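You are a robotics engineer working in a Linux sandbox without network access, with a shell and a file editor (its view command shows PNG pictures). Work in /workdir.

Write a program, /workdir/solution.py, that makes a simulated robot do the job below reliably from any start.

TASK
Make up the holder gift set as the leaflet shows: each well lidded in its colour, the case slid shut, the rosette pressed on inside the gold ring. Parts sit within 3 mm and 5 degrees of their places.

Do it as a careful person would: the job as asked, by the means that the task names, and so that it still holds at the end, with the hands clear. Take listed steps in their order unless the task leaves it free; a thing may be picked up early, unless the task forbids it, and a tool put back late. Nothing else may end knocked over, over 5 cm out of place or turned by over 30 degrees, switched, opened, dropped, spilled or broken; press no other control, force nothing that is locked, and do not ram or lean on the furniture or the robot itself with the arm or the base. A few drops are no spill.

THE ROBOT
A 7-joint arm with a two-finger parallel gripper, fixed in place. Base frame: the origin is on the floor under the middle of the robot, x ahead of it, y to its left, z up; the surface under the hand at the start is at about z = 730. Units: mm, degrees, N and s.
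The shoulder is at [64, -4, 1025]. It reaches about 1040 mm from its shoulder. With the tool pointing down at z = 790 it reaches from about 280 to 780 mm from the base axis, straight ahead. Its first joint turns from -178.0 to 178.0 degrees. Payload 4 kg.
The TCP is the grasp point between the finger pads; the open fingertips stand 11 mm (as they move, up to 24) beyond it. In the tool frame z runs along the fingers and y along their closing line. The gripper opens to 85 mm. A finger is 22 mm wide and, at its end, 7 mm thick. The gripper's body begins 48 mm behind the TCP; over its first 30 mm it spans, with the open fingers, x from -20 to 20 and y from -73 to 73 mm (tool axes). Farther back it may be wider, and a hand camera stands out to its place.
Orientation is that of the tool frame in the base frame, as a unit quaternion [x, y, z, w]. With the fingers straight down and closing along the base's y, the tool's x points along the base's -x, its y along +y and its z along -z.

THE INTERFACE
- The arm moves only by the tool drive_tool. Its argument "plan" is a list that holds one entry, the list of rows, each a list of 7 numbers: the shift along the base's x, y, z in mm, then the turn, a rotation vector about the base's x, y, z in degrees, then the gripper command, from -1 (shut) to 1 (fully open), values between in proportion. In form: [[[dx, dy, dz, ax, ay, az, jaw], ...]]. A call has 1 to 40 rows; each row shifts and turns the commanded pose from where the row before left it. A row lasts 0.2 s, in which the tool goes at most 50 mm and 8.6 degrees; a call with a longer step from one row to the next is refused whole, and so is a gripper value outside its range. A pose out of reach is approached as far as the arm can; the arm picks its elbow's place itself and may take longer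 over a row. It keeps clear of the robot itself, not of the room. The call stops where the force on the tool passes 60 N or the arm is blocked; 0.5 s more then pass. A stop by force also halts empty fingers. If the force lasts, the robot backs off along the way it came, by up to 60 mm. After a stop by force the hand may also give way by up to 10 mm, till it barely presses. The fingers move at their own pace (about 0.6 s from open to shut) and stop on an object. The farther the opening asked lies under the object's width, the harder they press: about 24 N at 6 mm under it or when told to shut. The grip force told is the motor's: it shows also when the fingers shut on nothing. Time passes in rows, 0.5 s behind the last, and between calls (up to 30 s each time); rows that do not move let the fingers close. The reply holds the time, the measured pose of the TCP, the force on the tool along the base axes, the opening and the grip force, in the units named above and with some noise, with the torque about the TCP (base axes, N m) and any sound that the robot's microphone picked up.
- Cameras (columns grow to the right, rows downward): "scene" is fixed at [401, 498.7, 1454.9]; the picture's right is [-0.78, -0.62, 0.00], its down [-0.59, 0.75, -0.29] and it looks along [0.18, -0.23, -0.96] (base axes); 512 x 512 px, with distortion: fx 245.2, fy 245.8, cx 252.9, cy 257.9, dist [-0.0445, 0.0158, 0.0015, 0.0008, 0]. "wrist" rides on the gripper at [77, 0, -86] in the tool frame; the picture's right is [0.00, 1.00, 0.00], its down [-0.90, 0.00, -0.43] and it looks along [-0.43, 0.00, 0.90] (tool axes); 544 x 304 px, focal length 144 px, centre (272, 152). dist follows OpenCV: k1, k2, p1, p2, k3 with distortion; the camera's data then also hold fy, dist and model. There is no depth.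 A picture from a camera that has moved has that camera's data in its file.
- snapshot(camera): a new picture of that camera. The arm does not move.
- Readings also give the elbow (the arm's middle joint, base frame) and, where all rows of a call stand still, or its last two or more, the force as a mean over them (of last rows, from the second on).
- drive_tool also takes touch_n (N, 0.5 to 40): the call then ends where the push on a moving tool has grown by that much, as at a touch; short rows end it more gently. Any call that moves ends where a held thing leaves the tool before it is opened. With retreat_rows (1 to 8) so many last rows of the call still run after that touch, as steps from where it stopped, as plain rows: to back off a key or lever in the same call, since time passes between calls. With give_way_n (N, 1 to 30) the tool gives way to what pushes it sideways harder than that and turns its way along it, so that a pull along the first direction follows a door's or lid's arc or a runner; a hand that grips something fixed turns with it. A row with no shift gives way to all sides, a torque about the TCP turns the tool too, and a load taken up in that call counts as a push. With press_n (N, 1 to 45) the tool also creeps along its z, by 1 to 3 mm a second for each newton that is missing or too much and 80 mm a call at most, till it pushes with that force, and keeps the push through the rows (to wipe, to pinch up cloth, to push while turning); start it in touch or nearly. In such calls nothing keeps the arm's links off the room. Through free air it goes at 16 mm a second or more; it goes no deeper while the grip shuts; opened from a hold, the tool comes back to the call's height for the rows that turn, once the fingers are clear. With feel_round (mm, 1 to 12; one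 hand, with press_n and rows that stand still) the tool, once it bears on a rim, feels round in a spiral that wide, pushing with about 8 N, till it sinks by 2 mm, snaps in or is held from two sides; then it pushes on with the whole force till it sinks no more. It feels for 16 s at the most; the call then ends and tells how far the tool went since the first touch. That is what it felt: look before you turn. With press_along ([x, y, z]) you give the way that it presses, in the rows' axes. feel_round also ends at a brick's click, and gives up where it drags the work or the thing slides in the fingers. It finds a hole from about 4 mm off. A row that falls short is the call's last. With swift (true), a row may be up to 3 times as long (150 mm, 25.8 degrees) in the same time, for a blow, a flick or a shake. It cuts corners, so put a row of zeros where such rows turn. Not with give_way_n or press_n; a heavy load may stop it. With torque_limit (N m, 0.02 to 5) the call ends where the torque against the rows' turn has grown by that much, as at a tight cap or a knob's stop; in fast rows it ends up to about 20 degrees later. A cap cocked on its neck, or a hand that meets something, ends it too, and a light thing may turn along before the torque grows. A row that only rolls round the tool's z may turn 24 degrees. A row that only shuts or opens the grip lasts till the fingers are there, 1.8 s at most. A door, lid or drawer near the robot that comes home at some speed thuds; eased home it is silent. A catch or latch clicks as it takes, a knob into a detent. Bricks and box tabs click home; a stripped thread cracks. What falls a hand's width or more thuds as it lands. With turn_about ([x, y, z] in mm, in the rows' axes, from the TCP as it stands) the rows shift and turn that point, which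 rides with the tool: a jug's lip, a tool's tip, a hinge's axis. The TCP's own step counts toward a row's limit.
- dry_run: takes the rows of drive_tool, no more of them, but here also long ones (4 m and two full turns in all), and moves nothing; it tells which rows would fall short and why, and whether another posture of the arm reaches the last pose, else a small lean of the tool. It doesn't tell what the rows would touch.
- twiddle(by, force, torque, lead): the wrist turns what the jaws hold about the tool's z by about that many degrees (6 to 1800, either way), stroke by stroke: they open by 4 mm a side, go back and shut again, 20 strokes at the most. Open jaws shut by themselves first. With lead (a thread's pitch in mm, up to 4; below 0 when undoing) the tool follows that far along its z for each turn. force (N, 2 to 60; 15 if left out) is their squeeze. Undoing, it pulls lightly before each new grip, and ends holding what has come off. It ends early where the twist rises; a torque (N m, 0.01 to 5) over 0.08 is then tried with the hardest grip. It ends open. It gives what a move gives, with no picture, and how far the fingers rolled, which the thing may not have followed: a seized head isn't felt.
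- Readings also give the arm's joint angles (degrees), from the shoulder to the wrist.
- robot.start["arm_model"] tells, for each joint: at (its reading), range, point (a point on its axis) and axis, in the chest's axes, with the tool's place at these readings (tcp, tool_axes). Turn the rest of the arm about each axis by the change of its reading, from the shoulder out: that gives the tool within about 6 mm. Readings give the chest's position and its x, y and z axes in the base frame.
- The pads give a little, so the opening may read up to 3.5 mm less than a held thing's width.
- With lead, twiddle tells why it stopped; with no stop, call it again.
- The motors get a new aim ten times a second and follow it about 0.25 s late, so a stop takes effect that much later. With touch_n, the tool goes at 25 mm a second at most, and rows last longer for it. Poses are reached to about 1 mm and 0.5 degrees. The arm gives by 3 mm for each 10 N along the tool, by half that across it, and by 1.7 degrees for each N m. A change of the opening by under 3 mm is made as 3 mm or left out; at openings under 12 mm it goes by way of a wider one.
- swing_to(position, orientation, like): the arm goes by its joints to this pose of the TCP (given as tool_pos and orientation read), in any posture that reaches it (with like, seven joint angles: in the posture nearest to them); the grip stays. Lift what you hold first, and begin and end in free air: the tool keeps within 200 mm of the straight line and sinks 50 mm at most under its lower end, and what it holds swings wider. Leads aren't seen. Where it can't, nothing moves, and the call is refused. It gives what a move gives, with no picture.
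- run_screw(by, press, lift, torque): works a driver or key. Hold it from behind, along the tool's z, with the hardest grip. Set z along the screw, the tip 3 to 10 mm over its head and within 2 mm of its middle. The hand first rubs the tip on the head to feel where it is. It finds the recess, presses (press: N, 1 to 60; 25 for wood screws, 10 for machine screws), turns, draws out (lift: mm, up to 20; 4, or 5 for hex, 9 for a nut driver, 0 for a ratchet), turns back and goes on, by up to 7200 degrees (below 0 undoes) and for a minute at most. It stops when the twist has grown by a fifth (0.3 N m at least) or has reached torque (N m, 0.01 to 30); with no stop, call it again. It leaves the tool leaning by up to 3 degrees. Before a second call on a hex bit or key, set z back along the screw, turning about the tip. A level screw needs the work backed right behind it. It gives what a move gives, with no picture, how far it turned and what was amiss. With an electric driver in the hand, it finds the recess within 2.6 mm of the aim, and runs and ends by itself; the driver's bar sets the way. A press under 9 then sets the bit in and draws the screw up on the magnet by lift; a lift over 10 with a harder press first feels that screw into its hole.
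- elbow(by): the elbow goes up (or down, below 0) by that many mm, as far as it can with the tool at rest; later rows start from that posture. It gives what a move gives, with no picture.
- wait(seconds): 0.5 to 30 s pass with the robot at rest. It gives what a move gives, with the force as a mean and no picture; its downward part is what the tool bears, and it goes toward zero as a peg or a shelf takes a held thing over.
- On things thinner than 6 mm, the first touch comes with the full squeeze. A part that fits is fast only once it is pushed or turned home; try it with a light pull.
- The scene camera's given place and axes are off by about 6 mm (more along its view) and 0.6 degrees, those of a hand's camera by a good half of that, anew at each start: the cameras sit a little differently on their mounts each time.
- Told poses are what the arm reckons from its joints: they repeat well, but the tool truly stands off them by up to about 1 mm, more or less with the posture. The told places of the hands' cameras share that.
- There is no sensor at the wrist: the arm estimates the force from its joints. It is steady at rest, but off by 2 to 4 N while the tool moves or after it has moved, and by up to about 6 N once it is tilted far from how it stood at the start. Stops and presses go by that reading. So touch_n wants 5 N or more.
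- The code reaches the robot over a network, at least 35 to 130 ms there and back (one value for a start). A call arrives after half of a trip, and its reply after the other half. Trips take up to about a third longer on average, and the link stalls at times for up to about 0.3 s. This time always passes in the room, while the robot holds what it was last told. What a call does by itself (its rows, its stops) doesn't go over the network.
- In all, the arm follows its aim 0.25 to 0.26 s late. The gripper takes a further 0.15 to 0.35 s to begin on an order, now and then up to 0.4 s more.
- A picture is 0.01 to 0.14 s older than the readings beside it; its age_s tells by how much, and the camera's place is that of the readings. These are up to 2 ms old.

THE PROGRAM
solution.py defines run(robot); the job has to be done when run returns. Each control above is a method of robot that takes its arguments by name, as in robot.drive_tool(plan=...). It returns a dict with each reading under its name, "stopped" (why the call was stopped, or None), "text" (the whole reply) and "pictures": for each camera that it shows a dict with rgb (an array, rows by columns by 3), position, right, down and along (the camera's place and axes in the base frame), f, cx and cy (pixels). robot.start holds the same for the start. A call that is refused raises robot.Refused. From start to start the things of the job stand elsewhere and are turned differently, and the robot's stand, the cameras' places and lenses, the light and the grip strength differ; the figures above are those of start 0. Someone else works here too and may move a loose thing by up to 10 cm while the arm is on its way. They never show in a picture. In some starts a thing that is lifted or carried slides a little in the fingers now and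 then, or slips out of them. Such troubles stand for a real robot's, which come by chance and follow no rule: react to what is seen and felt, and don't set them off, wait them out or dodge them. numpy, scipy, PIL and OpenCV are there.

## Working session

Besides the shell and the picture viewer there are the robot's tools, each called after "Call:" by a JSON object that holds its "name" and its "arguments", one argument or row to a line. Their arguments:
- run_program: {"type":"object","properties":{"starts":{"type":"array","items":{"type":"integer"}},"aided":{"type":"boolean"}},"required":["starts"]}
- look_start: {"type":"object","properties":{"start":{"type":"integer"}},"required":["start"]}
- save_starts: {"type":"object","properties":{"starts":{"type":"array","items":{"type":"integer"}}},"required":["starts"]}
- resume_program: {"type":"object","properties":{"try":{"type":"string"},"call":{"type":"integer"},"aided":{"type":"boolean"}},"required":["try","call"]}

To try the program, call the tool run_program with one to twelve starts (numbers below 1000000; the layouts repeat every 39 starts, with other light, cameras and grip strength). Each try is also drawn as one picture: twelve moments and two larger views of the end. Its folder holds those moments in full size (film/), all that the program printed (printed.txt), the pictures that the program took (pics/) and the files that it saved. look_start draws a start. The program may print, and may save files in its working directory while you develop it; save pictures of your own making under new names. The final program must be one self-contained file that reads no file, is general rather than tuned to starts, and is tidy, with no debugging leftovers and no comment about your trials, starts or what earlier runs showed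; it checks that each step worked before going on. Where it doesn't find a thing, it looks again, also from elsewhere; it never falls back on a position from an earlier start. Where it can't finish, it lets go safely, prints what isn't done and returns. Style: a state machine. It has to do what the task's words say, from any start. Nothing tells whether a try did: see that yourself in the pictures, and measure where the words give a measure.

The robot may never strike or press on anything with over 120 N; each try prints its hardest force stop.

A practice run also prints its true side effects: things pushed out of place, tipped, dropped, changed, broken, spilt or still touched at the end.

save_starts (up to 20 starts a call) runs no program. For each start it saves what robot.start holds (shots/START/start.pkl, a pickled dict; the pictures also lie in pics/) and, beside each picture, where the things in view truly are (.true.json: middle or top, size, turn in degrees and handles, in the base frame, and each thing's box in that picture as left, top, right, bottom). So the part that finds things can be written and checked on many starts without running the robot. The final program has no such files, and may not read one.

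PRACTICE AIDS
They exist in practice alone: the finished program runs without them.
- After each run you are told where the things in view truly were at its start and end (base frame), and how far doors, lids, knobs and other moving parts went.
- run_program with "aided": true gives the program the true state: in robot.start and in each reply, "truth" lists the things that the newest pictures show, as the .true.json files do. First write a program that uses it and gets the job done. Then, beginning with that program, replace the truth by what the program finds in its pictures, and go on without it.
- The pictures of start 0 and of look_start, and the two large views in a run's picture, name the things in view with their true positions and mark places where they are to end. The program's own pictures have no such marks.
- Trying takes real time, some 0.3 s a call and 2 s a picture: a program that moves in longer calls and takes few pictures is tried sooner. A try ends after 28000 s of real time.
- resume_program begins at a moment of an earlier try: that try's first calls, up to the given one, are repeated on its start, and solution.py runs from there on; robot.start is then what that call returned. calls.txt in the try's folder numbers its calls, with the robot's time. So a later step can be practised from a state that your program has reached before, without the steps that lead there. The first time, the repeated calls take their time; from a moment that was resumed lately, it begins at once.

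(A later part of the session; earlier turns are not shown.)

Call:
{"name": "run_program", "arguments": {
  "starts": [8056,8057,8058,8059,8060,8061,8062,8063,8064,8065,8067,8069]
}}

```text
start 8056: the program ran to its end; ended at 512 s after 298 calls; force stops 0; side effects: none; picture: runs/105_start8056/film.png
truly, at the start (base frame, mm): waxed holder block middle [254.0, 423.0, 746.0], turned 34.0 degrees; waxed holder block middle [388.0, 518.0, 746.0], turned 99.0 degrees; waxed holder block middle [321.0, 345.0, 746.0], turned 50.0 degrees; knobbed lid middle [368.0, 228.0, 743.0], turned 130.0 degrees; knobbed lid middle [500.0, 216.0, 743.0], turned 111.0 degrees; knobbed lid middle [522.0, 128.0, 743.0], turned -79.0 degrees; knobbed lid middle [478.0, 295.0, 743.0], turned 147.0 degrees; knobbed lid middle [715.0, 202.0, 743.0], turned -2.0 degrees; knobbed lid middle [442.0, 173.0, 743.0], turned -28.0 degrees; sliding fretwork lid middle [756.0, -10.0, 748.0], turned 150.0 degrees; stick-on rosette middle [201.0, 521.0, 740.0], turned 164.0 degrees; wooden collar middle [136.0, 590.0, 754.0], turned -49.0 degrees; narrow ribbon reel middle [95.0, 631.0, 763.0], turned 130.0 degrees; narrow ribbon reel middle [54.0, 672.0, 763.0], turned 130.0 degrees; narrow ribbon reel middle [13.0, 713.0, 763.0], turned 130.0 degrees; presentation case middle [561.0, 391.0, 766.0], turned -45.0 degrees
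truly, at the end (base frame, mm): waxed holder block middle [512.0, 442.0, 752.0], turned 45.0 degrees; waxed holder block middle [611.0, 343.0, 752.0], turned 45.0 degrees; waxed holder block middle [562.0, 392.0, 752.0], turned 45.0 degrees; knobbed lid middle [596.0, 329.0, 775.0], turned 130.0 degrees; knobbed lid middle [626.0, 359.0, 775.0], turned -64.0 degrees; knobbed lid middle [497.0, 427.0, 775.0], turned 162.0 degrees; knobbed lid middle [528.0, 458.0, 775.0], turned -13.0 degrees; sliding fretwork lid middle [565.0, 390.0, 802.0], turned -45.0 degrees; stick-on rosette middle [561.0, 394.0, 806.0], turned 3.0 degrees; presentation case middle [561.0, 392.0, 766.0], turned -45.0 degrees; leaflet middle [847.0, 437.0, 863.0], turned -53.0 degrees

start 8057: the program ran to its end; ended at 709 s after 378 calls; force stops 0; side effects: none; picture: runs/105_start8057/film.png
truly, at the start (base frame, mm): waxed holder block middle [448.0, 540.0, 746.0], turned -129.0 degrees; waxed holder block middle [338.0, 424.0, 746.0], turned 81.0 degrees; waxed holder block middle [399.0, 345.0, 746.0], turned 42.0 degrees; knobbed lid middle [337.0, 283.0, 743.0], turned -45.0 degrees; knobbed lid middle [528.0, 132.0, 743.0], turned -41.0 degrees; knobbed lid middle [583.0, 191.0, 743.0], turned -111.0 degrees; knobbed lid middle [278.0, 488.0, 743.0], turned -124.0 degrees; knobbed lid middle [478.0, 258.0, 743.0], turned 167.0 degrees; knobbed lid middle [744.0, 224.0, 743.0], turned -127.0 degrees; sliding fretwork lid middle [666.0, 4.0, 752.0], turned -45.0 degrees; stick-on rosette middle [396.0, 618.0, 740.0], turned 33.0 degrees; wooden collar middle [136.0, 590.0, 754.0], turned -49.0 degrees; narrow ribbon reel middle [95.0, 631.0, 763.0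], turned 130.0 degrees; narrow ribbon reel middle [54.0, 672.0, 763.0], turned 130.0 degrees; narrow ribbon reel middle [13.0, 713.0, 763.0], turned 130.0 degrees
truly, at the end (base frame, mm): waxed holder block middle [609.0, 342.0, 752.0], turned -135.0 degrees; waxed holder block middle [559.0, 391.0, 752.0], turned 45.0 degrees; waxed holder block middle [510.0, 440.0, 752.0], turned 45.0 degrees; knobbed lid middle [525.0, 454.0, 775.0], turned -41.0 degrees; knobbed lid middle [494.0, 424.0, 775.0], turned 18.0 degrees; knobbed lid middle [625.0, 357.0, 774.0], turned 169.0 degrees; knobbed lid middle [594.0, 327.0, 775.0], turned -113.0 degrees; sliding fretwork lid middle [563.0, 388.0, 802.0], turned -45.0 degrees; stick-on rosette middle [559.0, 391.0, 806.0], turned -137.0 degrees; presentation case middle [559.0, 391.0, 766.0], turned -45.0 degrees; leaflet middle [815.0, 457.0, 863.0], turned -32.0 degrees

start 8058: the program ran to its end; ended at 499 s after 288 calls; force stops 0; side effects: none; picture: runs/105_start8058/film.png
truly, at the start (base frame, mm): waxed holder block middle [388.0, 553.0, 746.0], turned -155.0 degrees; waxed holder block middle [298.0, 447.0, 746.0], turned 58.0 degrees; waxed holder block middle [351.0, 384.0, 746.0], turned 33.0 degrees; knobbed lid middle [377.0, 302.0, 743.0], turned 179.0 degrees; knobbed lid middle [459.0, 249.0, 743.0], turned -30.0 degrees; knobbed lid middle [501.0, 187.0, 743.0], turned -48.0 degrees; knobbed lid middle [466.0, 398.0, 743.0], turned 24.0 degrees; knobbed lid middle [516.0, 339.0, 743.0], turned -11.0 degrees; knobbed lid middle [670.0, 331.0, 743.0], turned -155.0 degrees; sliding fretwork lid middle [711.0, 151.0, 749.0], turned -118.0 degrees; stick-on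 rosette middle [373.0, 705.0, 740.0], turned -169.0 degrees; presentation case middle [561.0, 462.0, 766.0], turned -45.0 degrees; wooden collar middle [136.0, 660.0, 754.0], turned -49.0 degrees
truly, at the end (base frame, mm): waxed holder block middle [611.0, 414.0, 752.0], turned -135.0 degrees; waxed holder block middle [512.0, 512.0, 752.0], turned 45.0 degrees; waxed holder block middle [561.0, 463.0, 752.0], turned 45.0 degrees; knobbed lid middle [527.0, 528.0, 775.0], turned 180.0 degrees; knobbed lid middle [496.0, 497.0, 775.0], turned -3.0 degrees; knobbed lid middle [626.0, 429.0, 775.0], turned -17.0 degrees; knobbed lid middle [595.0, 397.0, 775.0], turned -103.0 degrees; sliding fretwork lid middle [564.0, 460.0, 802.0], turned -45.0 degrees; stick-on rosette middle [561.0, 463.0, 806.0], turned -178.0 degrees; presentation case middle [560.0, 463.0, 766.0], turned -45.0 degrees; leaflet middle [681.0, 659.0, 863.0], turned -45.0 degrees

start 8059: the program ran to its end; ended at 568 s after 303 calls; force stops 0; side effects: none; picture: runs/105_start8059/film.png
truly, at the start (base frame, mm): waxed holder block middle [296.0, 473.0, 746.0], turned -151.0 degrees; waxed holder block middle [347.0, 384.0, 746.0], turned 30.0 degrees; waxed holder block middle [374.0, 300.0, 746.0], turned 49.0 degrees; knobbed lid middle [406.0, 181.0, 743.0], turned -149.0 degrees; knobbed lid middle [538.0, 21.0, 743.0], turned -150.0 degrees; knobbed lid middle [631.0, -75.0, 743.0], turned 128.0 degrees; knobbed lid middle [461.0, 270.0, 743.0], turned -60.0 degrees; knobbed lid middle [504.0, 200.0, 743.0], turned -23.0 degrees; knobbed lid middle [473.0, 90.0, 743.0], turned 178.0 degrees; sliding fretwork lid middle [750.0, 18.0, 747.0],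 turned 109.0 degrees; stick-on rosette middle [281.0, 240.0, 740.0], turned 37.0 degrees; presentation case middle [561.0, 320.0, 766.0], turned -45.0 degrees; leaflet middle [685.0, 560.0, 863.0], turned -35.0 degrees
truly, at the end (base frame, mm): waxed holder block middle [611.0, 272.0, 752.0], turned -135.0 degrees; waxed holder block middle [511.0, 370.0, 752.0], turned 45.0 degrees; knobbed lid middle [527.0, 386.0, 775.0], turned -134.0 degrees; knobbed lid middle [496.0, 355.0, 775.0], turned -45.0 degrees; knobbed lid middle [627.0, 287.0, 775.0], turned -23.0 degrees; knobbed lid middle [596.0, 256.0, 775.0], turned -166.0 degrees; sliding fretwork lid middle [563.0, 318.0, 802.0], turned -45.0 degrees; stick-on rosette middle [560.0, 322.0, 806.0], turned -140.0 degrees; presentation case middle [560.0, 321.0, 766.0], turned -45.0 degrees; leaflet middle [685.0, 560.0, 863.0], turned -35.0 degrees

start 8060: the program ran to its end; ended at 449 s after 251 calls; force stops 0; side effects: none; picture: runs/105_start8060/film.png
truly, at the start (base frame, mm): waxed holder block middle [460.0, 591.0, 746.0], turned 90.0 degrees; waxed holder block middle [298.0, 287.0, 746.0], turned 48.0 degrees; waxed holder block middle [397.0, 235.0, 746.0], turned 116.0 degrees; knobbed lid middle [355.0, 171.0, 743.0], turned 42.0 degrees; knobbed lid middle [553.0, 126.0, 743.0], turned -37.0 degrees; knobbed lid middle [481.0, 102.0, 743.0], turned -73.0 degrees; knobbed lid middle [258.0, 408.0, 743.0], turned 24.0 degrees; knobbed lid middle [716.0, 180.0, 743.0], turned 64.0 degrees; knobbed lid middle [524.0, 216.0, 743.0], turned -45.0 degrees; sliding fretwork lid middle [648.0, -3.0, 752.0], turned -45.0 degrees; stick-on rosette middle [406.0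, 425.0, 740.0], turned -26.0 degrees; presentation case middle [561.0, 320.0, 766.0], turned -45.0 degrees; wooden collar middle [136.0, 519.0, 754.0], turned -49.0 degrees; narrow ribbon reel middle [95.0, 560.0, 763.0], turned 130.0 degrees
truly, at the end (base frame, mm): sliding fretwork lid middle [563.0, 318.0, 802.0], turned -45.0 degrees; stick-on rosette middle [147.0, 361.0, 740.0], turned -41.0 degrees; wooden collar middle [136.0, 519.0, 754.0], turned -49.0 degrees; narrow ribbon reel middle [95.0, 560.0, 763.0], turned 130.0 degrees; narrow ribbon reel middle [54.0, 601.0, 763.0], turned 130.0 degrees; narrow ribbon reel middle [13.0, 642.0, 763.0], turned 130.0 degrees; presentation case middle [559.0, 320.0, 766.0], turned -45.0 degrees
Stopped: the arm is blocked
Stopped: the arm is blocked
Not done: rosette pressed on

start 8061: the program ran to its end; ended at 607 s after 315 calls; force stops 0; side effects: none; picture: runs/105_start8061/film.png
truly, at the start (base frame, mm): waxed holder block middle [260.0, 552.0, 746.0], turned -12.0 degrees; waxed holder block middle [328.0, 368.0, 746.0], turned -152.0 degrees; waxed holder block middle [193.0, 486.0, 746.0], turned 139.0 degrees; knobbed lid middle [508.0, 120.0, 743.0], turned 103.0 degrees; knobbed lid middle [499.0, 228.0, 743.0], turned 19.0 degrees; knobbed lid middle [486.0, 550.0, 743.0], turned -119.0 degrees; knobbed lid middle [446.0, 180.0, 743.0], turned -42.0 degrees; knobbed lid middle [443.0, 274.0, 743.0], turned 169.0 degrees; knobbed lid middle [647.0, 192.0, 743.0], turned -13.0 degrees; sliding fretwork lid middle [743.0, 44.0, 750.0], turned 132.0 degrees; stick-on rosette middle [475.0, 679.0, 740.0], turned 81.0 degrees
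truly, at the end (base frame, mm): waxed holder block middle [610.0, 342.0, 752.0], turned 45.0 degrees; waxed holder block middle [512.0, 441.0, 752.0], turned -135.0 degrees; knobbed lid middle [596.0, 326.0, 775.0], turned 122.0 degrees; knobbed lid middle [497.0, 427.0, 775.0], turned -27.0 degrees; knobbed lid middle [626.0, 358.0, 775.0], turned 170.0 degrees; knobbed lid middle [528.0, 457.0, 775.0], turned 16.0 degrees; sliding fretwork lid middle [563.0, 389.0, 802.0], turned -45.0 degrees; stick-on rosette middle [560.0, 391.0, 806.0], turned -91.0 degrees; presentation case middle [560.0, 392.0, 766.0], turned -45.0 degrees; leaflet middle [729.0, 547.0, 863.0], turned -50.0 degrees

start 8062: the program ran to its end; ended at 525 s after 305 calls; force stops 0; side effects: none; picture: runs/105_start8062/film.png
truly, at the start (base frame, mm): waxed holder block middle [325.0, 329.0, 746.0], turned 142.0 degrees; waxed holder block middle [392.0, 440.0, 746.0], turned -4.0 degrees; waxed holder block middle [178.0, 354.0, 746.0], turned -4.0 degrees; knobbed lid middle [443.0, 169.0, 743.0], turned -31.0 degrees; knobbed lid middle [687.0, 39.0, 743.0], turned 179.0 degrees; knobbed lid middle [706.0, 148.0, 743.0], turned -48.0 degrees; knobbed lid middle [514.0, 32.0, 743.0], turned -144.0 degrees; knobbed lid middle [488.0, 116.0, 743.0], turned -64.0 degrees; knobbed lid middle [325.0, 218.0, 743.0], turned 84.0 degrees; sliding fretwork lid middle [648.0, -73.0, 752.0], turned -45.0 degrees; stick-on rosette middle [314.0, 549.0, 740.0], turned -126.0 degrees; presentation case middle [561.0, 250.0, 766.0], turned -45.0 degrees; leaflet middle [810.0, 318.0, 863.0], turned -58.0 degrees; wooden collar middle [136.0, 448.0, 754.0], turned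 -49.0 degrees
truly, at the end (base frame, mm): waxed holder block middle [610.0, 202.0, 752.0], turned -135.0 degrees; waxed holder block middle [512.0, 300.0, 752.0], turned 45.0 degrees; knobbed lid middle [596.0, 186.0, 775.0], turned -31.0 degrees; knobbed lid middle [497.0, 285.0, 775.0], turned -115.0 degrees; knobbed lid middle [626.0, 217.0, 775.0], turned -64.0 degrees; knobbed lid middle [528.0, 315.0, 775.0], turned 68.0 degrees; sliding fretwork lid middle [564.0, 248.0, 802.0], turned -45.0 degrees; stick-on rosette middle [561.0, 252.0, 806.0], turned 57.0 degrees; presentation case middle [560.0, 250.0, 766.0], turned -45.0 degrees; leaflet middle [810.0, 318.0, 863.0], turned -58.0 degrees

start 8063: the program ran to its end; ended at 522 s after 291 calls; force stops 0; side effects: none; picture: runs/105_start8063/film.png
truly, at the start (base frame, mm): waxed holder block middle [415.0, 599.0, 746.0], turned -40.0 degrees; waxed holder block middle [442.0, 367.0, 746.0], turned 72.0 degrees; waxed holder block middle [499.0, 254.0, 746.0], turned -41.0 degrees; knobbed lid middle [362.0, 427.0, 743.0], turned -119.0 degrees; knobbed lid middle [568.0, 292.0, 743.0], turned -164.0 degrees; knobbed lid middle [583.0, 110.0, 743.0], turned -40.0 degrees; knobbed lid middle [636.0, 49.0, 743.0], turned 174.0 degrees; knobbed lid middle [623.0, 209.0, 743.0], turned 108.0 degrees; knobbed lid middle [863.0, 264.0, 743.0], turned -61.0 degrees; sliding fretwork lid middle [863.0, 32.0, 747.0], turned 139.0 degrees; stick-on rosette middle [478.0, 499.0, 740.0], turned 19.0 degrees
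truly, at the end (base frame, mm): waxed holder block middle [716.0, 306.0, 752.0], turned -135.0 degrees; waxed holder block middle [617.0, 405.0, 752.0], turned 45.0 degrees; knobbed lid middle [633.0, 421.0, 775.0], turned -149.0 degrees; knobbed lid middle [601.0, 390.0, 775.0], turned -157.0 degrees; knobbed lid middle [732.0, 322.0, 775.0], turned 123.0 degrees; knobbed lid middle [700.0, 292.0, 775.0], turned -32.0 degrees; sliding fretwork lid middle [670.0, 353.0, 802.0], turned -45.0 degrees; stick-on rosette middle [666.0, 357.0, 806.0], turned 1.0 degrees; presentation case middle [666.0, 356.0, 766.0], turned -45.0 degrees; leaflet middle [907.0, 466.0, 863.0], turned -47.0 degrees

start 8064: the program ran to its end; ended at 522 s after 297 calls; force stops 0; side effects: none; picture: runs/105_start8064/film.png
truly, at the start (base frame, mm): waxed holder block middle [313.0, 505.0, 746.0], turned -72.0 degrees; waxed holder block middle [252.0, 385.0, 746.0], turned -19.0 degrees; waxed holder block middle [337.0, 265.0, 746.0], turned 166.0 degrees; knobbed lid middle [368.0, 172.0, 743.0], turned -41.0 degrees; knobbed lid middle [451.0, 66.0, 743.0], turned -39.0 degrees; knobbed lid middle [510.0, -5.0, 743.0], turned 93.0 degrees; knobbed lid middle [455.0, 491.0, 743.0], turned -125.0 degrees; knobbed lid middle [563.0, 64.0, 743.0], turned 31.0 degrees; knobbed lid middle [452.0, 205.0, 743.0], turned -110.0 degrees; sliding fretwork lid middle [679.0, -63.0, 748.0], turned -115.0 degrees; stick-on rosette middle [387.0, 433.0, 740.0], turned 47.0 degrees; presentation case middle [561.0, 250.0, 766.0], turned -45.0 degrees; wooden collar middle [136.0, 448.0, 754.0], turned -49.0 degrees; narrow ribbon reel middle [95.0, 489.0, 763.0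], turned 130.0 degrees
truly, at the end (base frame, mm): waxed holder block middle [512.0, 300.0, 752.0], turned -135.0 degrees; waxed holder block middle [611.0, 201.0, 752.0], turned 45.0 degrees; knobbed lid middle [527.0, 314.0, 775.0], turned -40.0 degrees; knobbed lid middle [627.0, 216.0, 775.0], turned 109.0 degrees; knobbed lid middle [498.0, 284.0, 775.0], turned -141.0 degrees; knobbed lid middle [596.0, 185.0, 775.0], turned -111.0 degrees; sliding fretwork lid middle [564.0, 248.0, 802.0], turned -45.0 degrees; stick-on rosette middle [562.0, 250.0, 806.0], turned -139.0 degrees; presentation case middle [560.0, 250.0, 766.0], turned -45.0 degrees; leaflet middle [818.0, 346.0, 863.0], turned -29.0 degrees

start 8065: the program ran to its end; ended at 512 s after 287 calls; force stops 0; side effects: none; picture: runs/105_start8065/film.png
truly, at the start (base frame, mm): waxed holder block middle [265.0, 508.0, 746.0], turned -147.0 degrees; waxed holder block middle [382.0, 389.0, 746.0], turned -118.0 degrees; waxed holder block middle [441.0, 252.0, 746.0], turned -49.0 degrees; knobbed lid middle [794.0, 246.0, 743.0], turned -79.0 degrees; knobbed lid middle [499.0, 171.0, 743.0], turned -41.0 degrees; knobbed lid middle [538.0, 110.0, 743.0], turned -153.0 degrees; knobbed lid middle [307.0, 327.0, 743.0], turned 69.0 degrees; knobbed lid middle [576.0, 198.0, 743.0], turned -98.0 degrees; knobbed lid middle [622.0, 128.0, 743.0], turned -14.0 degrees; sliding fretwork lid middle [727.0, 39.0, 748.0], turned 26.0 degrees; stick-on rosette middle [457.0, 592.0, 740.0], turned -167.0 degrees; presentation case middle [596.0, 356.0, 766.0], turned -45.0 degrees
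truly, at the end (base frame, mm): waxed holder block middle [547.0, 406.0, 752.0], turned -135.0 degrees; waxed holder block middle [646.0, 308.0, 752.0], turned 45.0 degrees; knobbed lid middle [631.0, 292.0, 775.0], turned -64.0 degrees; knobbed lid middle [660.0, 323.0, 775.0], turned -137.0 degrees; knobbed lid middle [531.0, 390.0, 775.0], turned 55.0 degrees; knobbed lid middle [563.0, 421.0, 775.0], turned 16.0 degrees; sliding fretwork lid middle [599.0, 353.0, 802.0], turned -45.0 degrees; stick-on rosette middle [596.0, 356.0, 806.0], turned -2.0 degrees; presentation case middle [596.0, 357.0, 766.0], turned -45.0 degrees; leaflet middle [776.0, 544.0, 863.0], turned -41.0 degrees

start 8067: the program ran to its end; ended at 862 s after 521 calls; force stops 0; side effects: set rosette broken; picture: runs/105_start8067/film.png
truly, at the start (base frame, mm): waxed holder block middle [274.0, 266.0, 746.0], turned -139.0 degrees; waxed holder block middle [321.0, 473.0, 746.0], turned 33.0 degrees; waxed holder block middle [408.0, 162.0, 746.0], turned 47.0 degrees; knobbed lid middle [422.0, 49.0, 743.0], turned 139.0 degrees; knobbed lid middle [618.0, 22.0, 743.0], turned -51.0 degrees; knobbed lid middle [527.0, -4.0, 743.0], turned -39.0 degrees; knobbed lid middle [503.0, 149.0, 743.0], turned 17.0 degrees; knobbed lid middle [395.0, 343.0, 743.0], turned -146.0 degrees; knobbed lid middle [526.0, 79.0, 743.0], turned 41.0 degrees; sliding fretwork lid middle [713.0, -131.0, 752.0], turned -31.0 degrees; stick-on rosette middle [512.0, 394.0, 740.0], turned -111.0 degrees; presentation case middle [596.0, 214.0, 766.0], turned -45.0 degrees
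truly, at the end (base frame, mm): waxed holder block middle [547.0, 264.0, 752.0], turned -135.0 degrees; waxed holder block middle [646.0, 166.0, 752.0], turned 45.0 degrees; knobbed lid middle [631.0, 151.0, 775.0], turned 154.0 degrees; knobbed lid middle [531.0, 248.0, 775.0], turned 32.0 degrees; knobbed lid middle [661.0, 181.0, 775.0], turned -176.0 degrees; knobbed lid middle [562.0, 279.0, 775.0], turned 58.0 degrees; sliding fretwork lid middle [599.0, 212.0, 802.0], turned -45.0 degrees; stick-on rosette middle [596.0, 216.0, 806.0], turned -125.0 degrees; presentation case middle [596.0, 216.0, 766.0], turned -45.0 degrees; leaflet middle [732.0, 438.0, 863.0], turned -57.0 degrees

start 8069: the program ran to its end; ended at 610 s after 317 calls; force stops 0; side effects: none; picture: runs/105_start8069/film.png
truly, at the start (base frame, mm): waxed holder block middle [291.0, 400.0, 746.0], turned 18.0 degrees; waxed holder block middle [507.0, 386.0, 746.0], turned 49.0 degrees; waxed holder block middle [428.0, 247.0, 746.0], turned -136.0 degrees; knobbed lid middle [468.0, 182.0, 743.0], turned -22.0 degrees; knobbed lid middle [542.0, 120.0, 743.0], turned -25.0 degrees; knobbed lid middle [595.0, 38.0, 743.0], turned -30.0 degrees; knobbed lid middle [555.0, 230.0, 743.0], turned -124.0 degrees; knobbed lid middle [629.0, 169.0, 743.0], turned -44.0 degrees; knobbed lid middle [643.0, 99.0, 743.0], turned -51.0 degrees; sliding fretwork lid middle [818.0, -34.0, 751.0], turned -5.0 degrees; stick-on rosette middle [531.0, 535.0, 740.0], turned -35.0 degrees; wooden collar middle [242.0, 484.0, 754.0], turned -49.0 degrees; presentation case middle [667.0, 285.0, 766.0], turned -45.0 degrees; narrow ribbon reel middle [201.0, 525.0,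 763.0], turned 130.0 degrees
truly, at the end (base frame, mm): waxed holder block middle [618.0, 335.0, 752.0], turned 45.0 degrees; waxed holder block middle [715.0, 237.0, 752.0], turned -135.0 degrees; knobbed lid middle [700.0, 221.0, 775.0], turned -22.0 degrees; knobbed lid middle [603.0, 320.0, 775.0], turned -124.0 degrees; knobbed lid middle [731.0, 251.0, 775.0], turned -44.0 degrees; knobbed lid middle [634.0, 350.0, 775.0], turned -35.0 degrees; sliding fretwork lid middle [670.0, 283.0, 802.0], turned -45.0 degrees; stick-on rosette middle [667.0, 286.0, 806.0], turned -47.0 degrees; presentation case middle [666.0, 286.0, 766.0], turned -45.0 degrees; leaflet middle [804.0, 494.0, 863.0], turned -38.0 degrees
```

```bash
cd /workdir
tail -32 runs/105_start8060/calls.txt; cat build.py; cat dev.py; cat lg.py; cat sm.py; wc -l src/*
```

```text
220 387.5 s snapshot
221 389.9 s drive_tool
222 390.0 s snapshot
223 393.5 s drive_tool
224 395.9 s drive_tool
225 402.4 s drive_tool
226 403.2 s drive_tool
227 405.1 s drive_tool
228 408.5 s drive_tool
229 408.6 s snapshot
230 411.5 s drive_tool
231 413.9 s drive_tool
232 423.1 s drive_tool
233 424.0 s drive_tool
234 425.8 s drive_tool
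235 428.6 s drive_tool
236 428.7 s snapshot
237 430.9 s drive_tool
238 433.3 s drive_tool
239 436.4 s drive_tool
240 437.2 s drive_tool
241 439.0 s drive_tool
242 440.9 s drive_tool
243 441.0 s snapshot
244 442.6 s drive_tool
245 443.7 s drive_tool
246 444.7 s drive_tool
247 445.7 s drive_tool
248 446.5 s drive_tool
249 447.3 s drive_tool
250 448.1 s drive_tool
251 449.0 s drive_tool
import sys,glob,re,pickle,base64
parts=''.join(open(f).read() for f in sorted(glob.glob('src/*.py')))
extra=[]
for a in sys.argv[1:]:
    if a.endswith('.py'): extra.append(open(a).read())
    else:   # RUN:CALL[:STATE]
        run,call,*name=a.split(':'); st=pickle.load(open(f'runs/{run}/states.pkl','rb'))[int(call)]
        n,b=st[0] if not name else next((s for s in st if s[0]==name[0]),(name[0],st[0][1]))
        extra.append(f'\nRESUME=({n!r},{base64.b64encode(b)!r},{call})\n'); print('resume in',n)
clean=''.join(l for l in parts.splitlines(True) if not l.rstrip().endswith('# DEV'))
open('solution.py','w').write(''.join([parts]+extra) if extra else clean)
open('sol.py','w').write(parts+'\ndef note(*a): pass\ndef describe(*a): return ()\ndef truth(*a): return ()\ndef ring_truth(): return ()\ndef checkpoint(*a): pass\n')

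# ---- dev wrapper
import pickle as _pk
np.set_printoptions(suppress=True,precision=1,linewidth=200)
class _Rec:
    def __init__(s, r): s.r=r; s.start=r.start; s.Refused=r.Refused; s.log=[('start',{},r.start)]
    def __getattr__(s, n):
        def f(**kw):
            out=getattr(s.r,n)(**kw); s.log.append((n,kw,out))
            if out.get('stopped') and 'changed by as much' not in out['stopped']: note('   STOP',out['stopped'][:110])
            for l in out['text'].split('\n'):
                if l.startswith('sound') or 'heard' in l: note('   SOUND',l[:100])
            return out
        return f
_notes=[]
def note(*a):
    _notes.append(f"[{len(REC.log)-1+_OFFSET}] "+' '.join(f'{x:.2f}' if isinstance(x,float) else str(x) for x in a))
def describe(pivot, old, new):
    rel = pivot.inverse() @ new @ old.inverse() @ pivot
    return rel.p, turn_of(rel.R)
def truth(thing):
    key={'block':'block','cover':'sliding','rosette':'rosette','case':'case'}.get(thing.kind.name,'knobbed')
    mid={'block':(0,0,16.3),'cover':(4.6,0,5.5),'rosette':(0,0,10.5),'case':(0,0,36.5)}.get(thing.kind.name,(0,0,12.8))
    c=thing.pose(mid); ts=[t for t in (REC.log[-1][2].get('truth') or []) if key in t['name']]
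    if not ts: return ()
    t=min(ts,key=lambda t:np.linalg.norm(c-t['centre']))
    return 'ERR',turn(Z*45)@(c-t['centre']),'yaw %.1f'%wrap(thing.pose.yaw-t['yaw'],thing.kind.period or 1e-9),'tilt',t['tilt']
import io,base64,zlib,traceback
_G=globals(); _states={}; _OFFSET=0
_KINDS={k.name:k for k in [CASE,BLOCK,COVER,ROSETTE,LEAFLET,EDGE,*LIDS.values()]}
class _P(_pk.Pickler):
    def persistent_id(s,o):
        if isinstance(o,Kind): return 'K'+o.name
        if o is REC: return 'R'
        if isinstance(o,type) and _G.get(o.__name__) is o: return 'C'+o.__name__
class _U(_pk.Unpickler):
    def persistent_load(s,i): return _KINDS[i[1:]] if i[0]=='K' else REC if i=='R' else _G[i[1:]]
def checkpoint(job,state):
    note('==',state.__name__)
    f=io.BytesIO(); _P(f).dump({k:v for k,v in job.__dict__.items() if isinstance(v,Pose) or not callable(v)}); _states.setdefault(len(REC.log)-1+_OFFSET,[]).append((state.__name__,zlib.compress(f.getvalue())))
RESUME=None
def restore():
    job=Job(REC); job.__dict__.update(_U(io.BytesIO(zlib.decompress(base64.b64decode(RESUME[1])))).load()); return job
def main(robot):
    job=Job(robot)
    if RESUME:
        job=restore(); job.find_case=getattr(job,RESUME[0])
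    job.run()
def run(robot):
    global REC,_OFFSET
    REC=_Rec(robot)
    if RESUME: _OFFSET=RESUME[2]
    try: main(REC)
    finally:
        _pk.dump(REC.log,open('log.pkl','wb')); _pk.dump(_states,open('states.pkl','wb')); open('notes.txt','w').write('\n'.join(_notes)+'\n')
def ring_truth():
    t={x['name']:np.array(x['centre']) for x in REC.log[-1][2].get('truth') or []}
    if 'stick-on rosette' not in t or 'sliding fretwork lid' not in t: return ()
    return 'TRUE',(turn(Z*45)@(t['stick-on rosette']-t['sliding fretwork lid']))[:2]+(4.6,0)
import sys,pickle,numpy as np
np.set_printoptions(suppress=True,precision=1,linewidth=220)
L=pickle.load(open(f'runs/{sys.argv[1]}/log.pkl','rb'))
for i in range(int(sys.argv[2]),min(len(L),int(sys.argv[3])+1)):
    n,k,o=L[i]
    kk={a:b for a,b in k.items() if a!='plan'}
    rows=np.array(k['plan'][0]) if 'plan' in k else None
    t={x['name']:x for x in o.get('truth') or []}
    r=t.get(sys.argv[4] if len(sys.argv)>4 else 'stick-on rosette')
    print(i,n,kk,'' if rows is None else (len(rows),rows[:,:6].sum(0),round(rows[-1,6],2)),'| p',np.array(o.get('tool_pos',[])),'F',np.array(o.get('wrist_force',[])),'w',o.get('gripper_width'),o.get('grasp_force'),'J',np.array(o.get('joint angles',o.get('joint_angles',[]))).round(),(o.get('stopped') or '')[:90], '' if r is None else (r['centre'],r['tilt']))
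import sys,glob,re,pickle,numpy as np
def vecs(l): return [np.array(v.split(),float) for v in re.findall(r'\[\s*(-?[\d.]+(?:\s+-?[\d.]+){2})\s*\]',l)]
for d in sorted(glob.glob(f'runs/{sys.argv[1]}*'),key=lambda d:int(d.split('start')[1])):
    lines=open(d+'/notes.txt').read().split('\n')
    states=[l.split()[-1] for l in lines if '== ' in l]
    print('#',d[5:],{s:states.count(s) for s in dict.fromkeys(states) if s in('hunt','recover','rest','mend','herd','nudge','right') or (s,states.count(s)) not in [('find_case',1),('calibrate',1),('survey',2),('grasp',10),('carry',10),('seat',9),('inspect',9),('insert',1),('slide',1),('shut',1),('pinch',1),('stick',1),('press',1),('check_top',3),('finish',1)] and s not in('choose','approach')}, open(d+'/printed.txt').read().replace('\n','; '))
    for l in lines:
        v=vecs(l); show=False
        if re.search(r'STOP|LOST|lies|FELT|SOUND|entered False|!',l) and 'it sank' not in l: show=True
        elif re.search(r'\]   held ',l):
            sc=float(re.search(r' (\d\.\d\d) ',l)[1]); show=np.abs(v[0]).max()>2.5 or np.abs(v[1]).max()>2.5 or sc<0.35 or (len(v)>2 and np.abs(v[2]).max()>3)
        elif re.search(r'\]   (ring|pushed) ',l): show=' ring ' in l or np.abs(v[0]).max()>2.5
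        elif ' result ' in l and len(v)>=2 and 'place' not in l: show=np.abs(v[0]).max()>2.3 or np.abs(v[1]).max()>3 or float(re.search(r' (\d\.\d\d) ',l)[1])<0.7
        elif ' grip ' in l: w=float(l.split()[2]); show=not(abs(w-45)<1 or abs(w-14.2)<1 or abs(w-11.8)<1)
        elif ' seen ' in l and len(v)>1: show=np.abs(v[1]).max()>3
        elif ' down ' in l: show=np.abs(v[0]).max()>2
        elif '] case [' in l: show=len(v)>0 and np.abs(v[-1]).max()>1.7
        if show: print('   ',re.sub(r'\s+',' ',l)[:150].replace('; the commanded pose is now the measured one',''))
    L=pickle.load(open(d+'/log.pkl','rb')); T=np.array([[1,-1],[1,1]])/2**.5
    for n,k,o in L[::-1]:
        t={x['name']:np.array(x['centre']) for x in o.get('truth') or []}
        if 'stick-on rosette' in t and 'sliding fretwork lid' in t and 'presentation case' in t:
            print('    END rosette-ring',(T@(t['stick-on rosette']-t['sliding fretwork lid'])[:2]+(4.6,0)).round(1),'cover-case',(T@(t['sliding fretwork lid']-t['presentation case'])[:2]-(4.6,0)).round(1)); break
    35 src/a_head.py
    96 src/b_geom.py
   107 src/c_arm.py
   217 src/d_shapes.py
   192 src/e_sight.py
   203 src/f_find.py
   144 src/f_strays.py
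   371 src/g_plan.py
   850 src/h_job.py
  2215 total
```

View /workdir/runs/105_start8060/film.png

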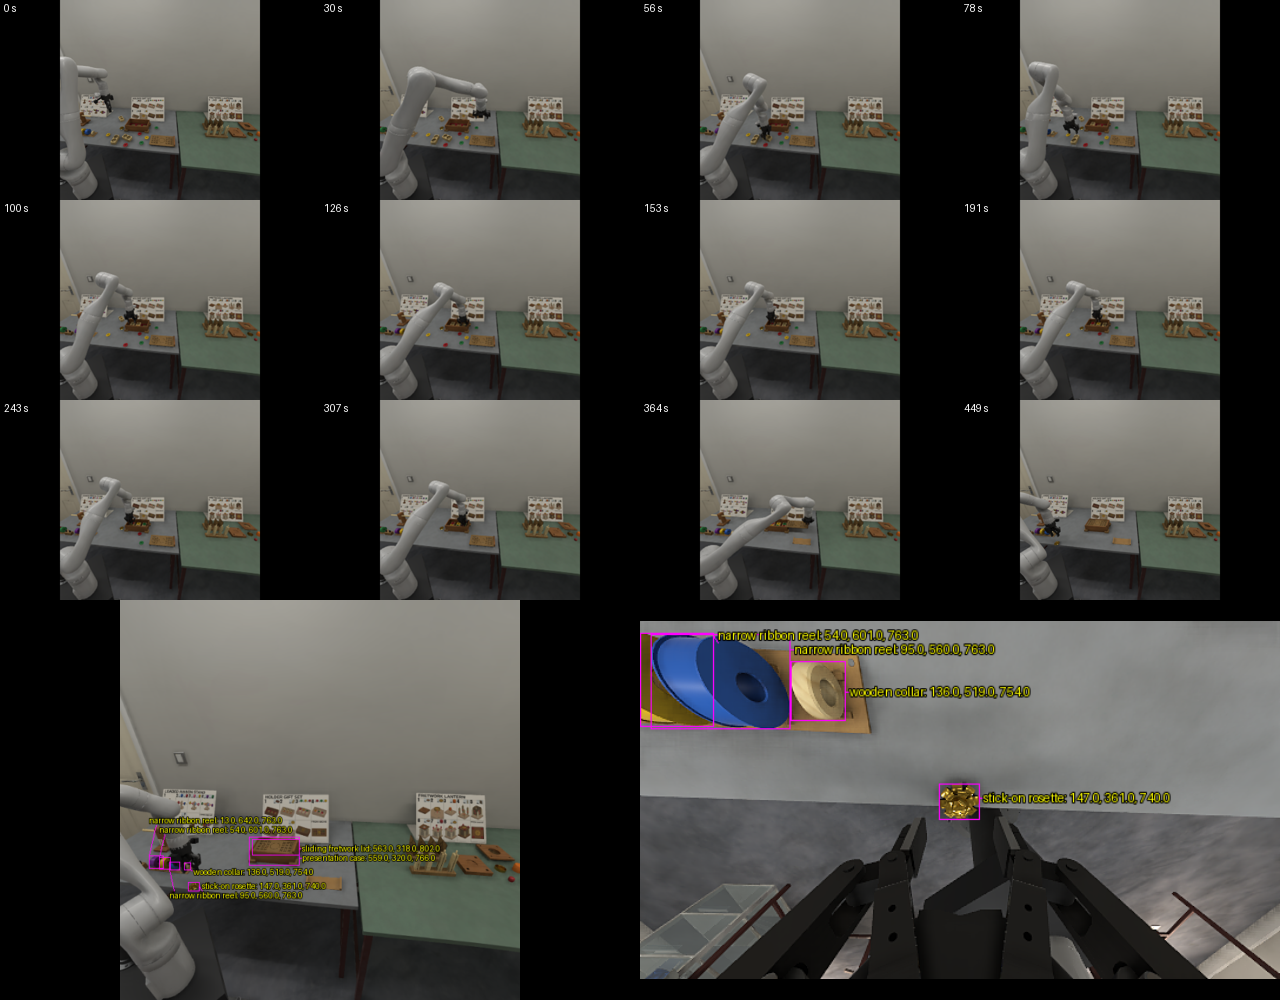

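View /workdir/runs/105_start8067/film.png

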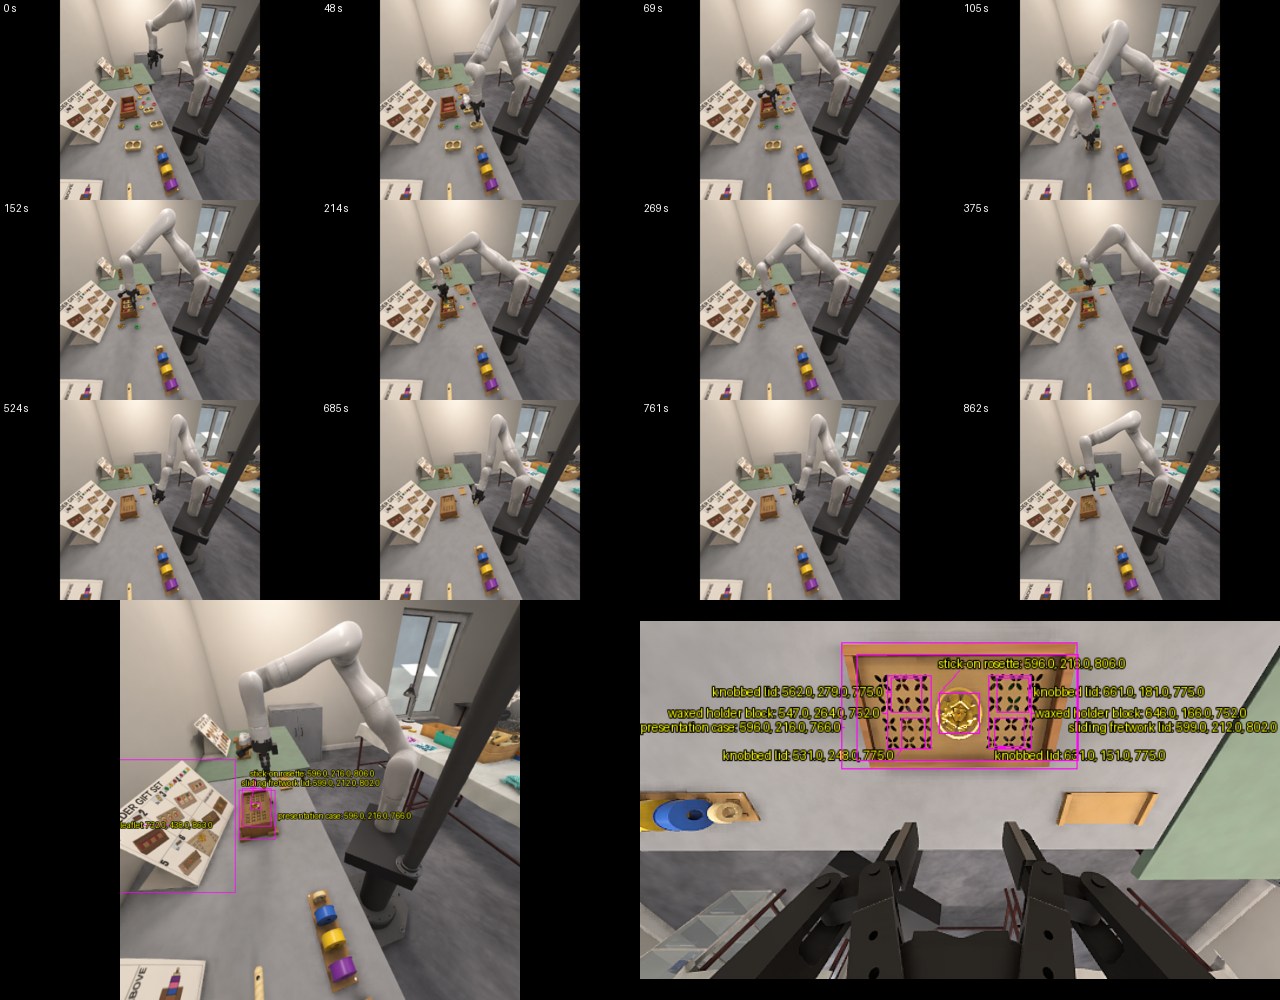

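```bash
cd /workdir && python3 build.py dev.py && cat src/c_arm.py && sed -n '/states: the rosette/,$p' src/h_job.py
```

```text
# ---------------------------------------------------------------- arm

class Arm:
    """Moves the hand.  `pose` is where it last read; `aim` is the commanded pose, from which rows count."""

    def __init__(self, robot):
        self.robot = robot
        self.jaw = 1.0
        self.note(robot.start)

    def note(self, reply):
        self.aim = self.pose = Pose(reply["tool_pos"], Rotation.from_quat(reply["orientation"]).as_matrix())
        self.opening, self.squeeze = reply["gripper_width"], reply["grasp_force"]
        self.force = np.array(reply["wrist_force"])
        self.flipped = abs(reply["joint angles"][4]) > FLIPPED
        return not reply["stopped"]

    def drive(self, rows, **options):
        """Rows of shift and turn.  False if the arm was stopped."""
        aim = self.aim
        for row in rows:
            aim = Pose(aim.p + row[:3], turn(row[3:]) @ aim.R)
        done = self.note(self.robot.drive_tool(plan=[[[*map(float, row), self.jaw] for row in rows]], **options))
        miss = aim.inverse() @ self.pose
        if done and "press_n" not in options and np.linalg.norm(miss.p) < 2.5:
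            self.aim = aim.nudged(0.3 * np.r_[miss.p, turn_of(miss.R)])
        return done

    def follow(self, poses, **options):
        """One row to each pose.  False if the arm was stopped or fell short."""
        for first in range(0, len(poses), 40):
            batch = poses[first:first + 40]
            rows = [[*(b.p - a.p), *turn_of(b.R @ a.R.T)] for a, b in zip([self.aim] + batch, batch)]
            if not self.drive(rows, **options):
                return False
            miss = self.pose.inverse() @ batch[-1]
            if np.linalg.norm(miss.p) > 9 or np.linalg.norm(turn_of(miss.R)) > 4:
                return False
        return True

    @staticmethod
    def path(start, goal, step, spin, about):
        """Poses from start to goal, along which the point `about` of the tool frame goes straight.

        The hand rolls the way that its last joint allows, and a level load stays level.
        """
        yaws = [bearing(pose.p) + roll_of(pose) for pose in (start, goal)]
        first, last = (turn(Z * -pose.yaw) @ pose.R for pose in (start, goal))
        tipping = turn_of(last @ first.T)
        inner = min(INNER_RADIUS, gap(start.p, SHOULDER), gap(goal.p, SHOULDER)) if gap(start.p, goal.p) > 250 else 0

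        def at(share):
            axes = turn(Z * np.interp(share, (0, 1), yaws)) @ turn(share * tipping) @ first
            p = start(about) + share * (goal(about) - start(about)) - axes @ about
            p[:2] = SHOULDER[:2] + (p - SHOULDER)[:2] * max(1, inner / gap(p, SHOULDER))
            return within_reach(Pose(p, axes))

        shares = np.linspace(0, 1, 21)
        poses = [at(share) for share in shares]
        effort = np.cumsum([0] + [max(np.linalg.norm(b.p - a.p) / step, np.linalg.norm(turn_of(b.R @ a.R.T)) / spin, 1e-6)
                                  for a, b in zip(poses, poses[1:])])
        count = int(np.ceil(effort[-1]))
        levels = np.cumsum([0.35] + [1] * count + [0.35] if count > 2 else [1] * count)
        return [at(share) for share in np.interp(levels / levels[-1] * effort[-1], effort, shares)]

    def move(self, *goals, step=36.0, spin=7.0, about=np.zeros(3), **options):
        poses, start = [], self.aim
        for goal in goals:
            poses += self.path(start, goal, step, spin, about)
            start = goal
        return self.follow(poses, **options)

    def shift(self, vector, step=20.0, **options):
        """A straight move without any turn."""
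        count = int(np.clip(np.ceil(np.linalg.norm(vector) / step), 1, 40))
        return self.drive([[*np.divide(vector, count), 0, 0, 0]] * count, **options)

    def set_jaws(self, opening):
        """The opening that the next rows ask for."""
        self.jaw = float(np.clip(2 * opening / FULL_OPENING - 1, -1, 1))

    def grip(self, opening):
        self.set_jaws(opening)
        return self.drive(np.zeros((4, 6)))

    def mean_squeeze(self):
        readings = [self.squeeze] + [self.robot.wait(seconds=0.5)["grasp_force"] for _ in range(3)]
        return float(np.mean(readings))

    def press(self, force, rows, **options):
        """Push straight down with a steady force."""
        return self.drive(np.zeros((rows, 6)), press_n=force, press_along=[0, 0, -1], **options)

    def stir(self, radius, force):
        """Push down lightly while going round a small circle."""
        spots = [np.zeros(3)] + [turn(Z * angle) @ (X * radius) for angle in range(0, 361, 45)] + [np.zeros(3)] * 2
        return self.drive([[*step, 0, 0, 0] for step in np.diff(spots, axis=0)], press_n=force, press_along=[0, 0, -1])

    def unwind(self, goal):
        """Go to a pose with the elbow up and the wrist's joints near the middle of their ranges.  False if there is no way."""
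        posture = [bearing(goal.p), 25.0, 0.0, 85.0, 0.0, 70.0, 0.0]
        try:
            return self.note(self.robot.swing_to(position=goal.p.tolist(), like=posture,
                                                 orientation=Rotation.from_matrix(goal.R).as_quat().tolist()))
        except self.robot.Refused:
            return False
    # ---- states: the rosette

    def herd(self):
        """Push the rosette one stretch nearer to the table's edge, or go on to take it there."""
        arm, bench = self.arm, self.bench
        arm.set_jaws(60)
        view = self.look_at(self.target.pose.p, 190)
        if self.sight_target(view) > 30:
            return self.choose
        along, inset, _ = bench.edge.inverse()(self.target.pose.p)
        if inset < 130:
            edge = refine(Thing(EDGE, bench.edge @ Pose(X * along)), [view], (0, 5, 0, 0, 0, 1), (5, 4, 3, 2), self.target.solids)
            note("  edge", edge.score, *describe(bench.edge @ Pose(X * along), bench.edge @ Pose(X * along), edge.pose))  # DEV
            bench.edge = edge.pose if edge.score > 0.5 else bench.edge
            along, inset, _ = bench.edge.inverse()(self.target.pose.p)
        note("  inset", inset)  # DEV
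        if inset < INSET + 3:
            self.target.pose = bench.edge @ flat(along, inset + 2, 0)       # the outer pad is to touch first
            self.hold = self.plan(self.target)[1]
            if self.hold:
                return self.pinch
        stuck = self.pushed_from is not None and gap(self.pushed_from, self.target.pose.p) < 2
        self.pushed_from = self.target.pose.p
        hands = plan_herding(self.target, bench, bench.solids(self.target), stuck)
        if hands is None:
            raise GiveUp("the rosette can't be brought to the table's edge")
        self.shove(*hands)
        return self.choose

    def shove(self, start, end):
        """Push the target along with the parted fingertips.  False if something was in the way."""
        arm = self.arm
        way = (end.p - start.p) / gap(end.p, start.p)
        note("  push", self.bench.frame.R.T @ (end.p - start.p), "tip", 180 - start.tilt)  # DEV
        arm.set_jaws(FORK)
        self.travel(within_reach(start.shifted(Z * 32)), start.p[2] + 75)
        through = arm.move(start, step=5, touch_n=5)
        if through:
            through = arm.shift(end.p - arm.aim.p, min(6, gap(end.p, start.p) / 6), touch_n=PUSH_FORCE)
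            note("  pushed", self.bench.frame.R.T @ (arm.pose.p - end.p), self.bench.frame.R.T @ arm.force)  # DEV
            self.target.pose = flat(*(arm.pose(Z * fingertip(FORK)) + way * FORK_LEAD)[:2], self.target.pose.p[2])
            arm.shift(way * -5)
        self.rise(30)
        return through

    def bite(self):
        """Shut the jaws on the rosette.  It is easily crushed, so each bite goes only a little deeper than the last."""
        arm, width = self.arm, self.handle.width
        for asked in np.arange(width + 5, width - 3, -0.4):
            arm.grip(asked + 3.2)
            arm.grip(asked)
            note("  squeeze", float(asked), arm.opening, arm.squeeze)  # DEV
            if arm.squeeze > 0.4 and arm.mean_squeeze() > 0.8:
                return True
        return False

    def clings(self):
        """Draw the fingers up and apart, and look whether the sticky rosette has come along with one of them."""
        cover = self.step.base.result
        self.rise(22)
        self.arm.grip(72)
        spot = rosette_on_cover(self.look(), cover)
        note("  clings?", spot, *ring_truth())  # DEV
        return spot is None or gap(cover.pose(spot), self.target.pose.p) > 8

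    def pinch(self):
        """Take the overhanging rosette."""
        arm, handle = self.arm, self.handle
        hand = self.target.pose @ self.hold
        arm.set_jaws(handle.gape)
        self.travel(hand @ Pose(Z * -36), TABLE + 90)
        self.ease(hand @ Pose(Z * -30))
        if arm.move(hand, step=4, touch_n=5) and self.bite():
            self.hold = self.target.pose.inverse() @ arm.pose
            self.bench.forget(self.target)
            self.laden = True
            return self.stick
        arm.grip(handle.gape)
        self.go(hand @ Pose(Z * -40), step=8)
        return self.choose

    def stick(self):
        """Bring the rosette over the ring, and let it go as its rim meets the cover."""
        arm, cover = self.arm, self.step.base.result
        self.rise(14)
        self.go(arm.aim.shifted(self.bench.frame.R[:, 1] * 50), step=15)
        _, goal = plan_put(ROSETTE, self.hold, self.goals(), self.bench.solids())
        self.travel(goal.shifted(Z * 20) @ self.hold, TABLE + 115)
        view = self.look(1)
        blockers = self.bench.case.solids + Thing(ROSETTE, view.hand @ self.hold.inverse()).solids
        seen = refine(cover, [view], (2, 2, 0.7, 0.3, 0.3, 0.4), (3, 2, 2), blockers)
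        note("  over", seen.score, *describe(cover.pose, cover.pose, seen.pose), *truth(Thing(ROSETTE, view.hand @ self.hold.inverse())))  # DEV
        hand = (goal @ self.hold).shifted((seen.pose.p - cover.pose.p) * (1, 1, 0) * (seen.score > 0.4))
        self.ease(hand.shifted(Z * 4))
        arm.move(hand, step=1.5, touch_n=5)
        note("  touch", arm.pose.p - hand.p, arm.force)  # DEV
        self.target, self.laden, self.pressed = Thing(ROSETTE, cover.pose), False, False
        return self.release

    def release(self):
        """Open the jaws.  While the rim sticks to a pad, work it off: roll it along the pad, bite anew and rub."""
        arm, hand = self.arm, self.arm.aim
        arm.grip(self.handle.release)
        for _ in range(8):
            if not self.clings():
                break
            arm.grip(self.handle.release)
            arm.move(hand, hand @ Pose(X * 8), hand, step=4, touch_n=7)
            self.bite()
            self.lower(4, 5)
            arm.grip(self.handle.release)
            arm.move(arm.aim @ Pose(X * 4), arm.aim, step=2)
        return self.check_top

    def judge_rosette(self, view):
        """The state that the rosette's place on the cover calls for."""
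        cover = self.step.base.result
        spot = rosette_on_cover(view, cover)
        if spot is None:
            return self.choose
        self.target = Thing(ROSETTE, cover.pose @ Pose(spot))
        miss = np.linalg.norm(spot)
        note("  ring", spot, self.pressed, *truth(self.target), *ring_truth())  # DEV
        if miss > (2.6 if self.pressed else 2.1) and self.nudges < MAX_TRIES:
            return self.nudge
        if not self.pressed:
            return self.press
        if miss > 3:
            raise GiveUp("the rosette is off the ring's middle")
        self.step.result = self.target
        return self.choose

    def nudge(self):
        """Centre the rosette.  Only a long stroke gets it loose: so first across the cover, which can't slide that way, then back."""
        arm, ring = self.arm, self.step.base.result.pose
        x, y, _ = ring.inverse()(self.target.pose.p)
        self.nudges += 1
        self.pressed = False
        arm.set_jaws(CAGE)
        way = ring([(x, y, 0), (x, np.copysign(11, -y), 0), (0, 0, 0)])
        for start, end in zip(way, way[1:]):
            hands = plan_sweep(start, end, self.bench.solids())
            if hands is None:
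                raise GiveUp("the rosette lies where it can't be pushed into the ring")
            self.travel(hands[0].shifted(Z * 26), hands[0].p[2] + 26)
            through = arm.move(hands[0], step=5, touch_n=5) and arm.shift(hands[1].p - arm.aim.p, 4, touch_n=PUSH_FORCE)
            note("  swept", through, ring.R.T @ (arm.pose.p - hands[1].p), ring.R.T @ arm.force, *ring_truth())  # DEV
            if through:
                arm.move(hands[2])
            self.rise(26)
            if not through:
                break
        return self.check_top

    def press(self):
        """Press the rosette on.  If it comes up with a fingertip, dab it down until it stays, and press anew."""
        arm = self.arm
        axes = arm.pose.R
        top = Pose(self.target.pose(Z * ROSETTE_SIZE[1]) + Z * 11 * abs(axes[2, 0]) - axes[:, 2] * fingertip(0), axes)
        self.step.attempt()
        arm.set_jaws(0)
        self.travel(top.shifted(Z * 15), TABLE + 125)
        for force, rows in [(PRESS_FORCE, 20)] + [(8, 6)] * 10:
            self.ease(top.shifted(Z * 3))
            arm.press(force, rows)
            note("  pressed", arm.pose.p - top.p, arm.force)  # DEV
            self.pressed = arm.force[2] > 0.7 * PRESS_FORCE
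            if not self.clings():
                break
            arm.grip(0)
        return self.check_top

    def finish(self):
        """Leave nothing in the fingers, and the hand well above the table."""
        if self.laden:
            self.arm.shift(Z * (TABLE - self.arm.pose.p[2]), 5, touch_n=6)
            self.let_go()
        self.rise(max(0, TABLE + 220 - self.arm.pose.p[2]))


def run(robot):
    Job(robot).run()
```

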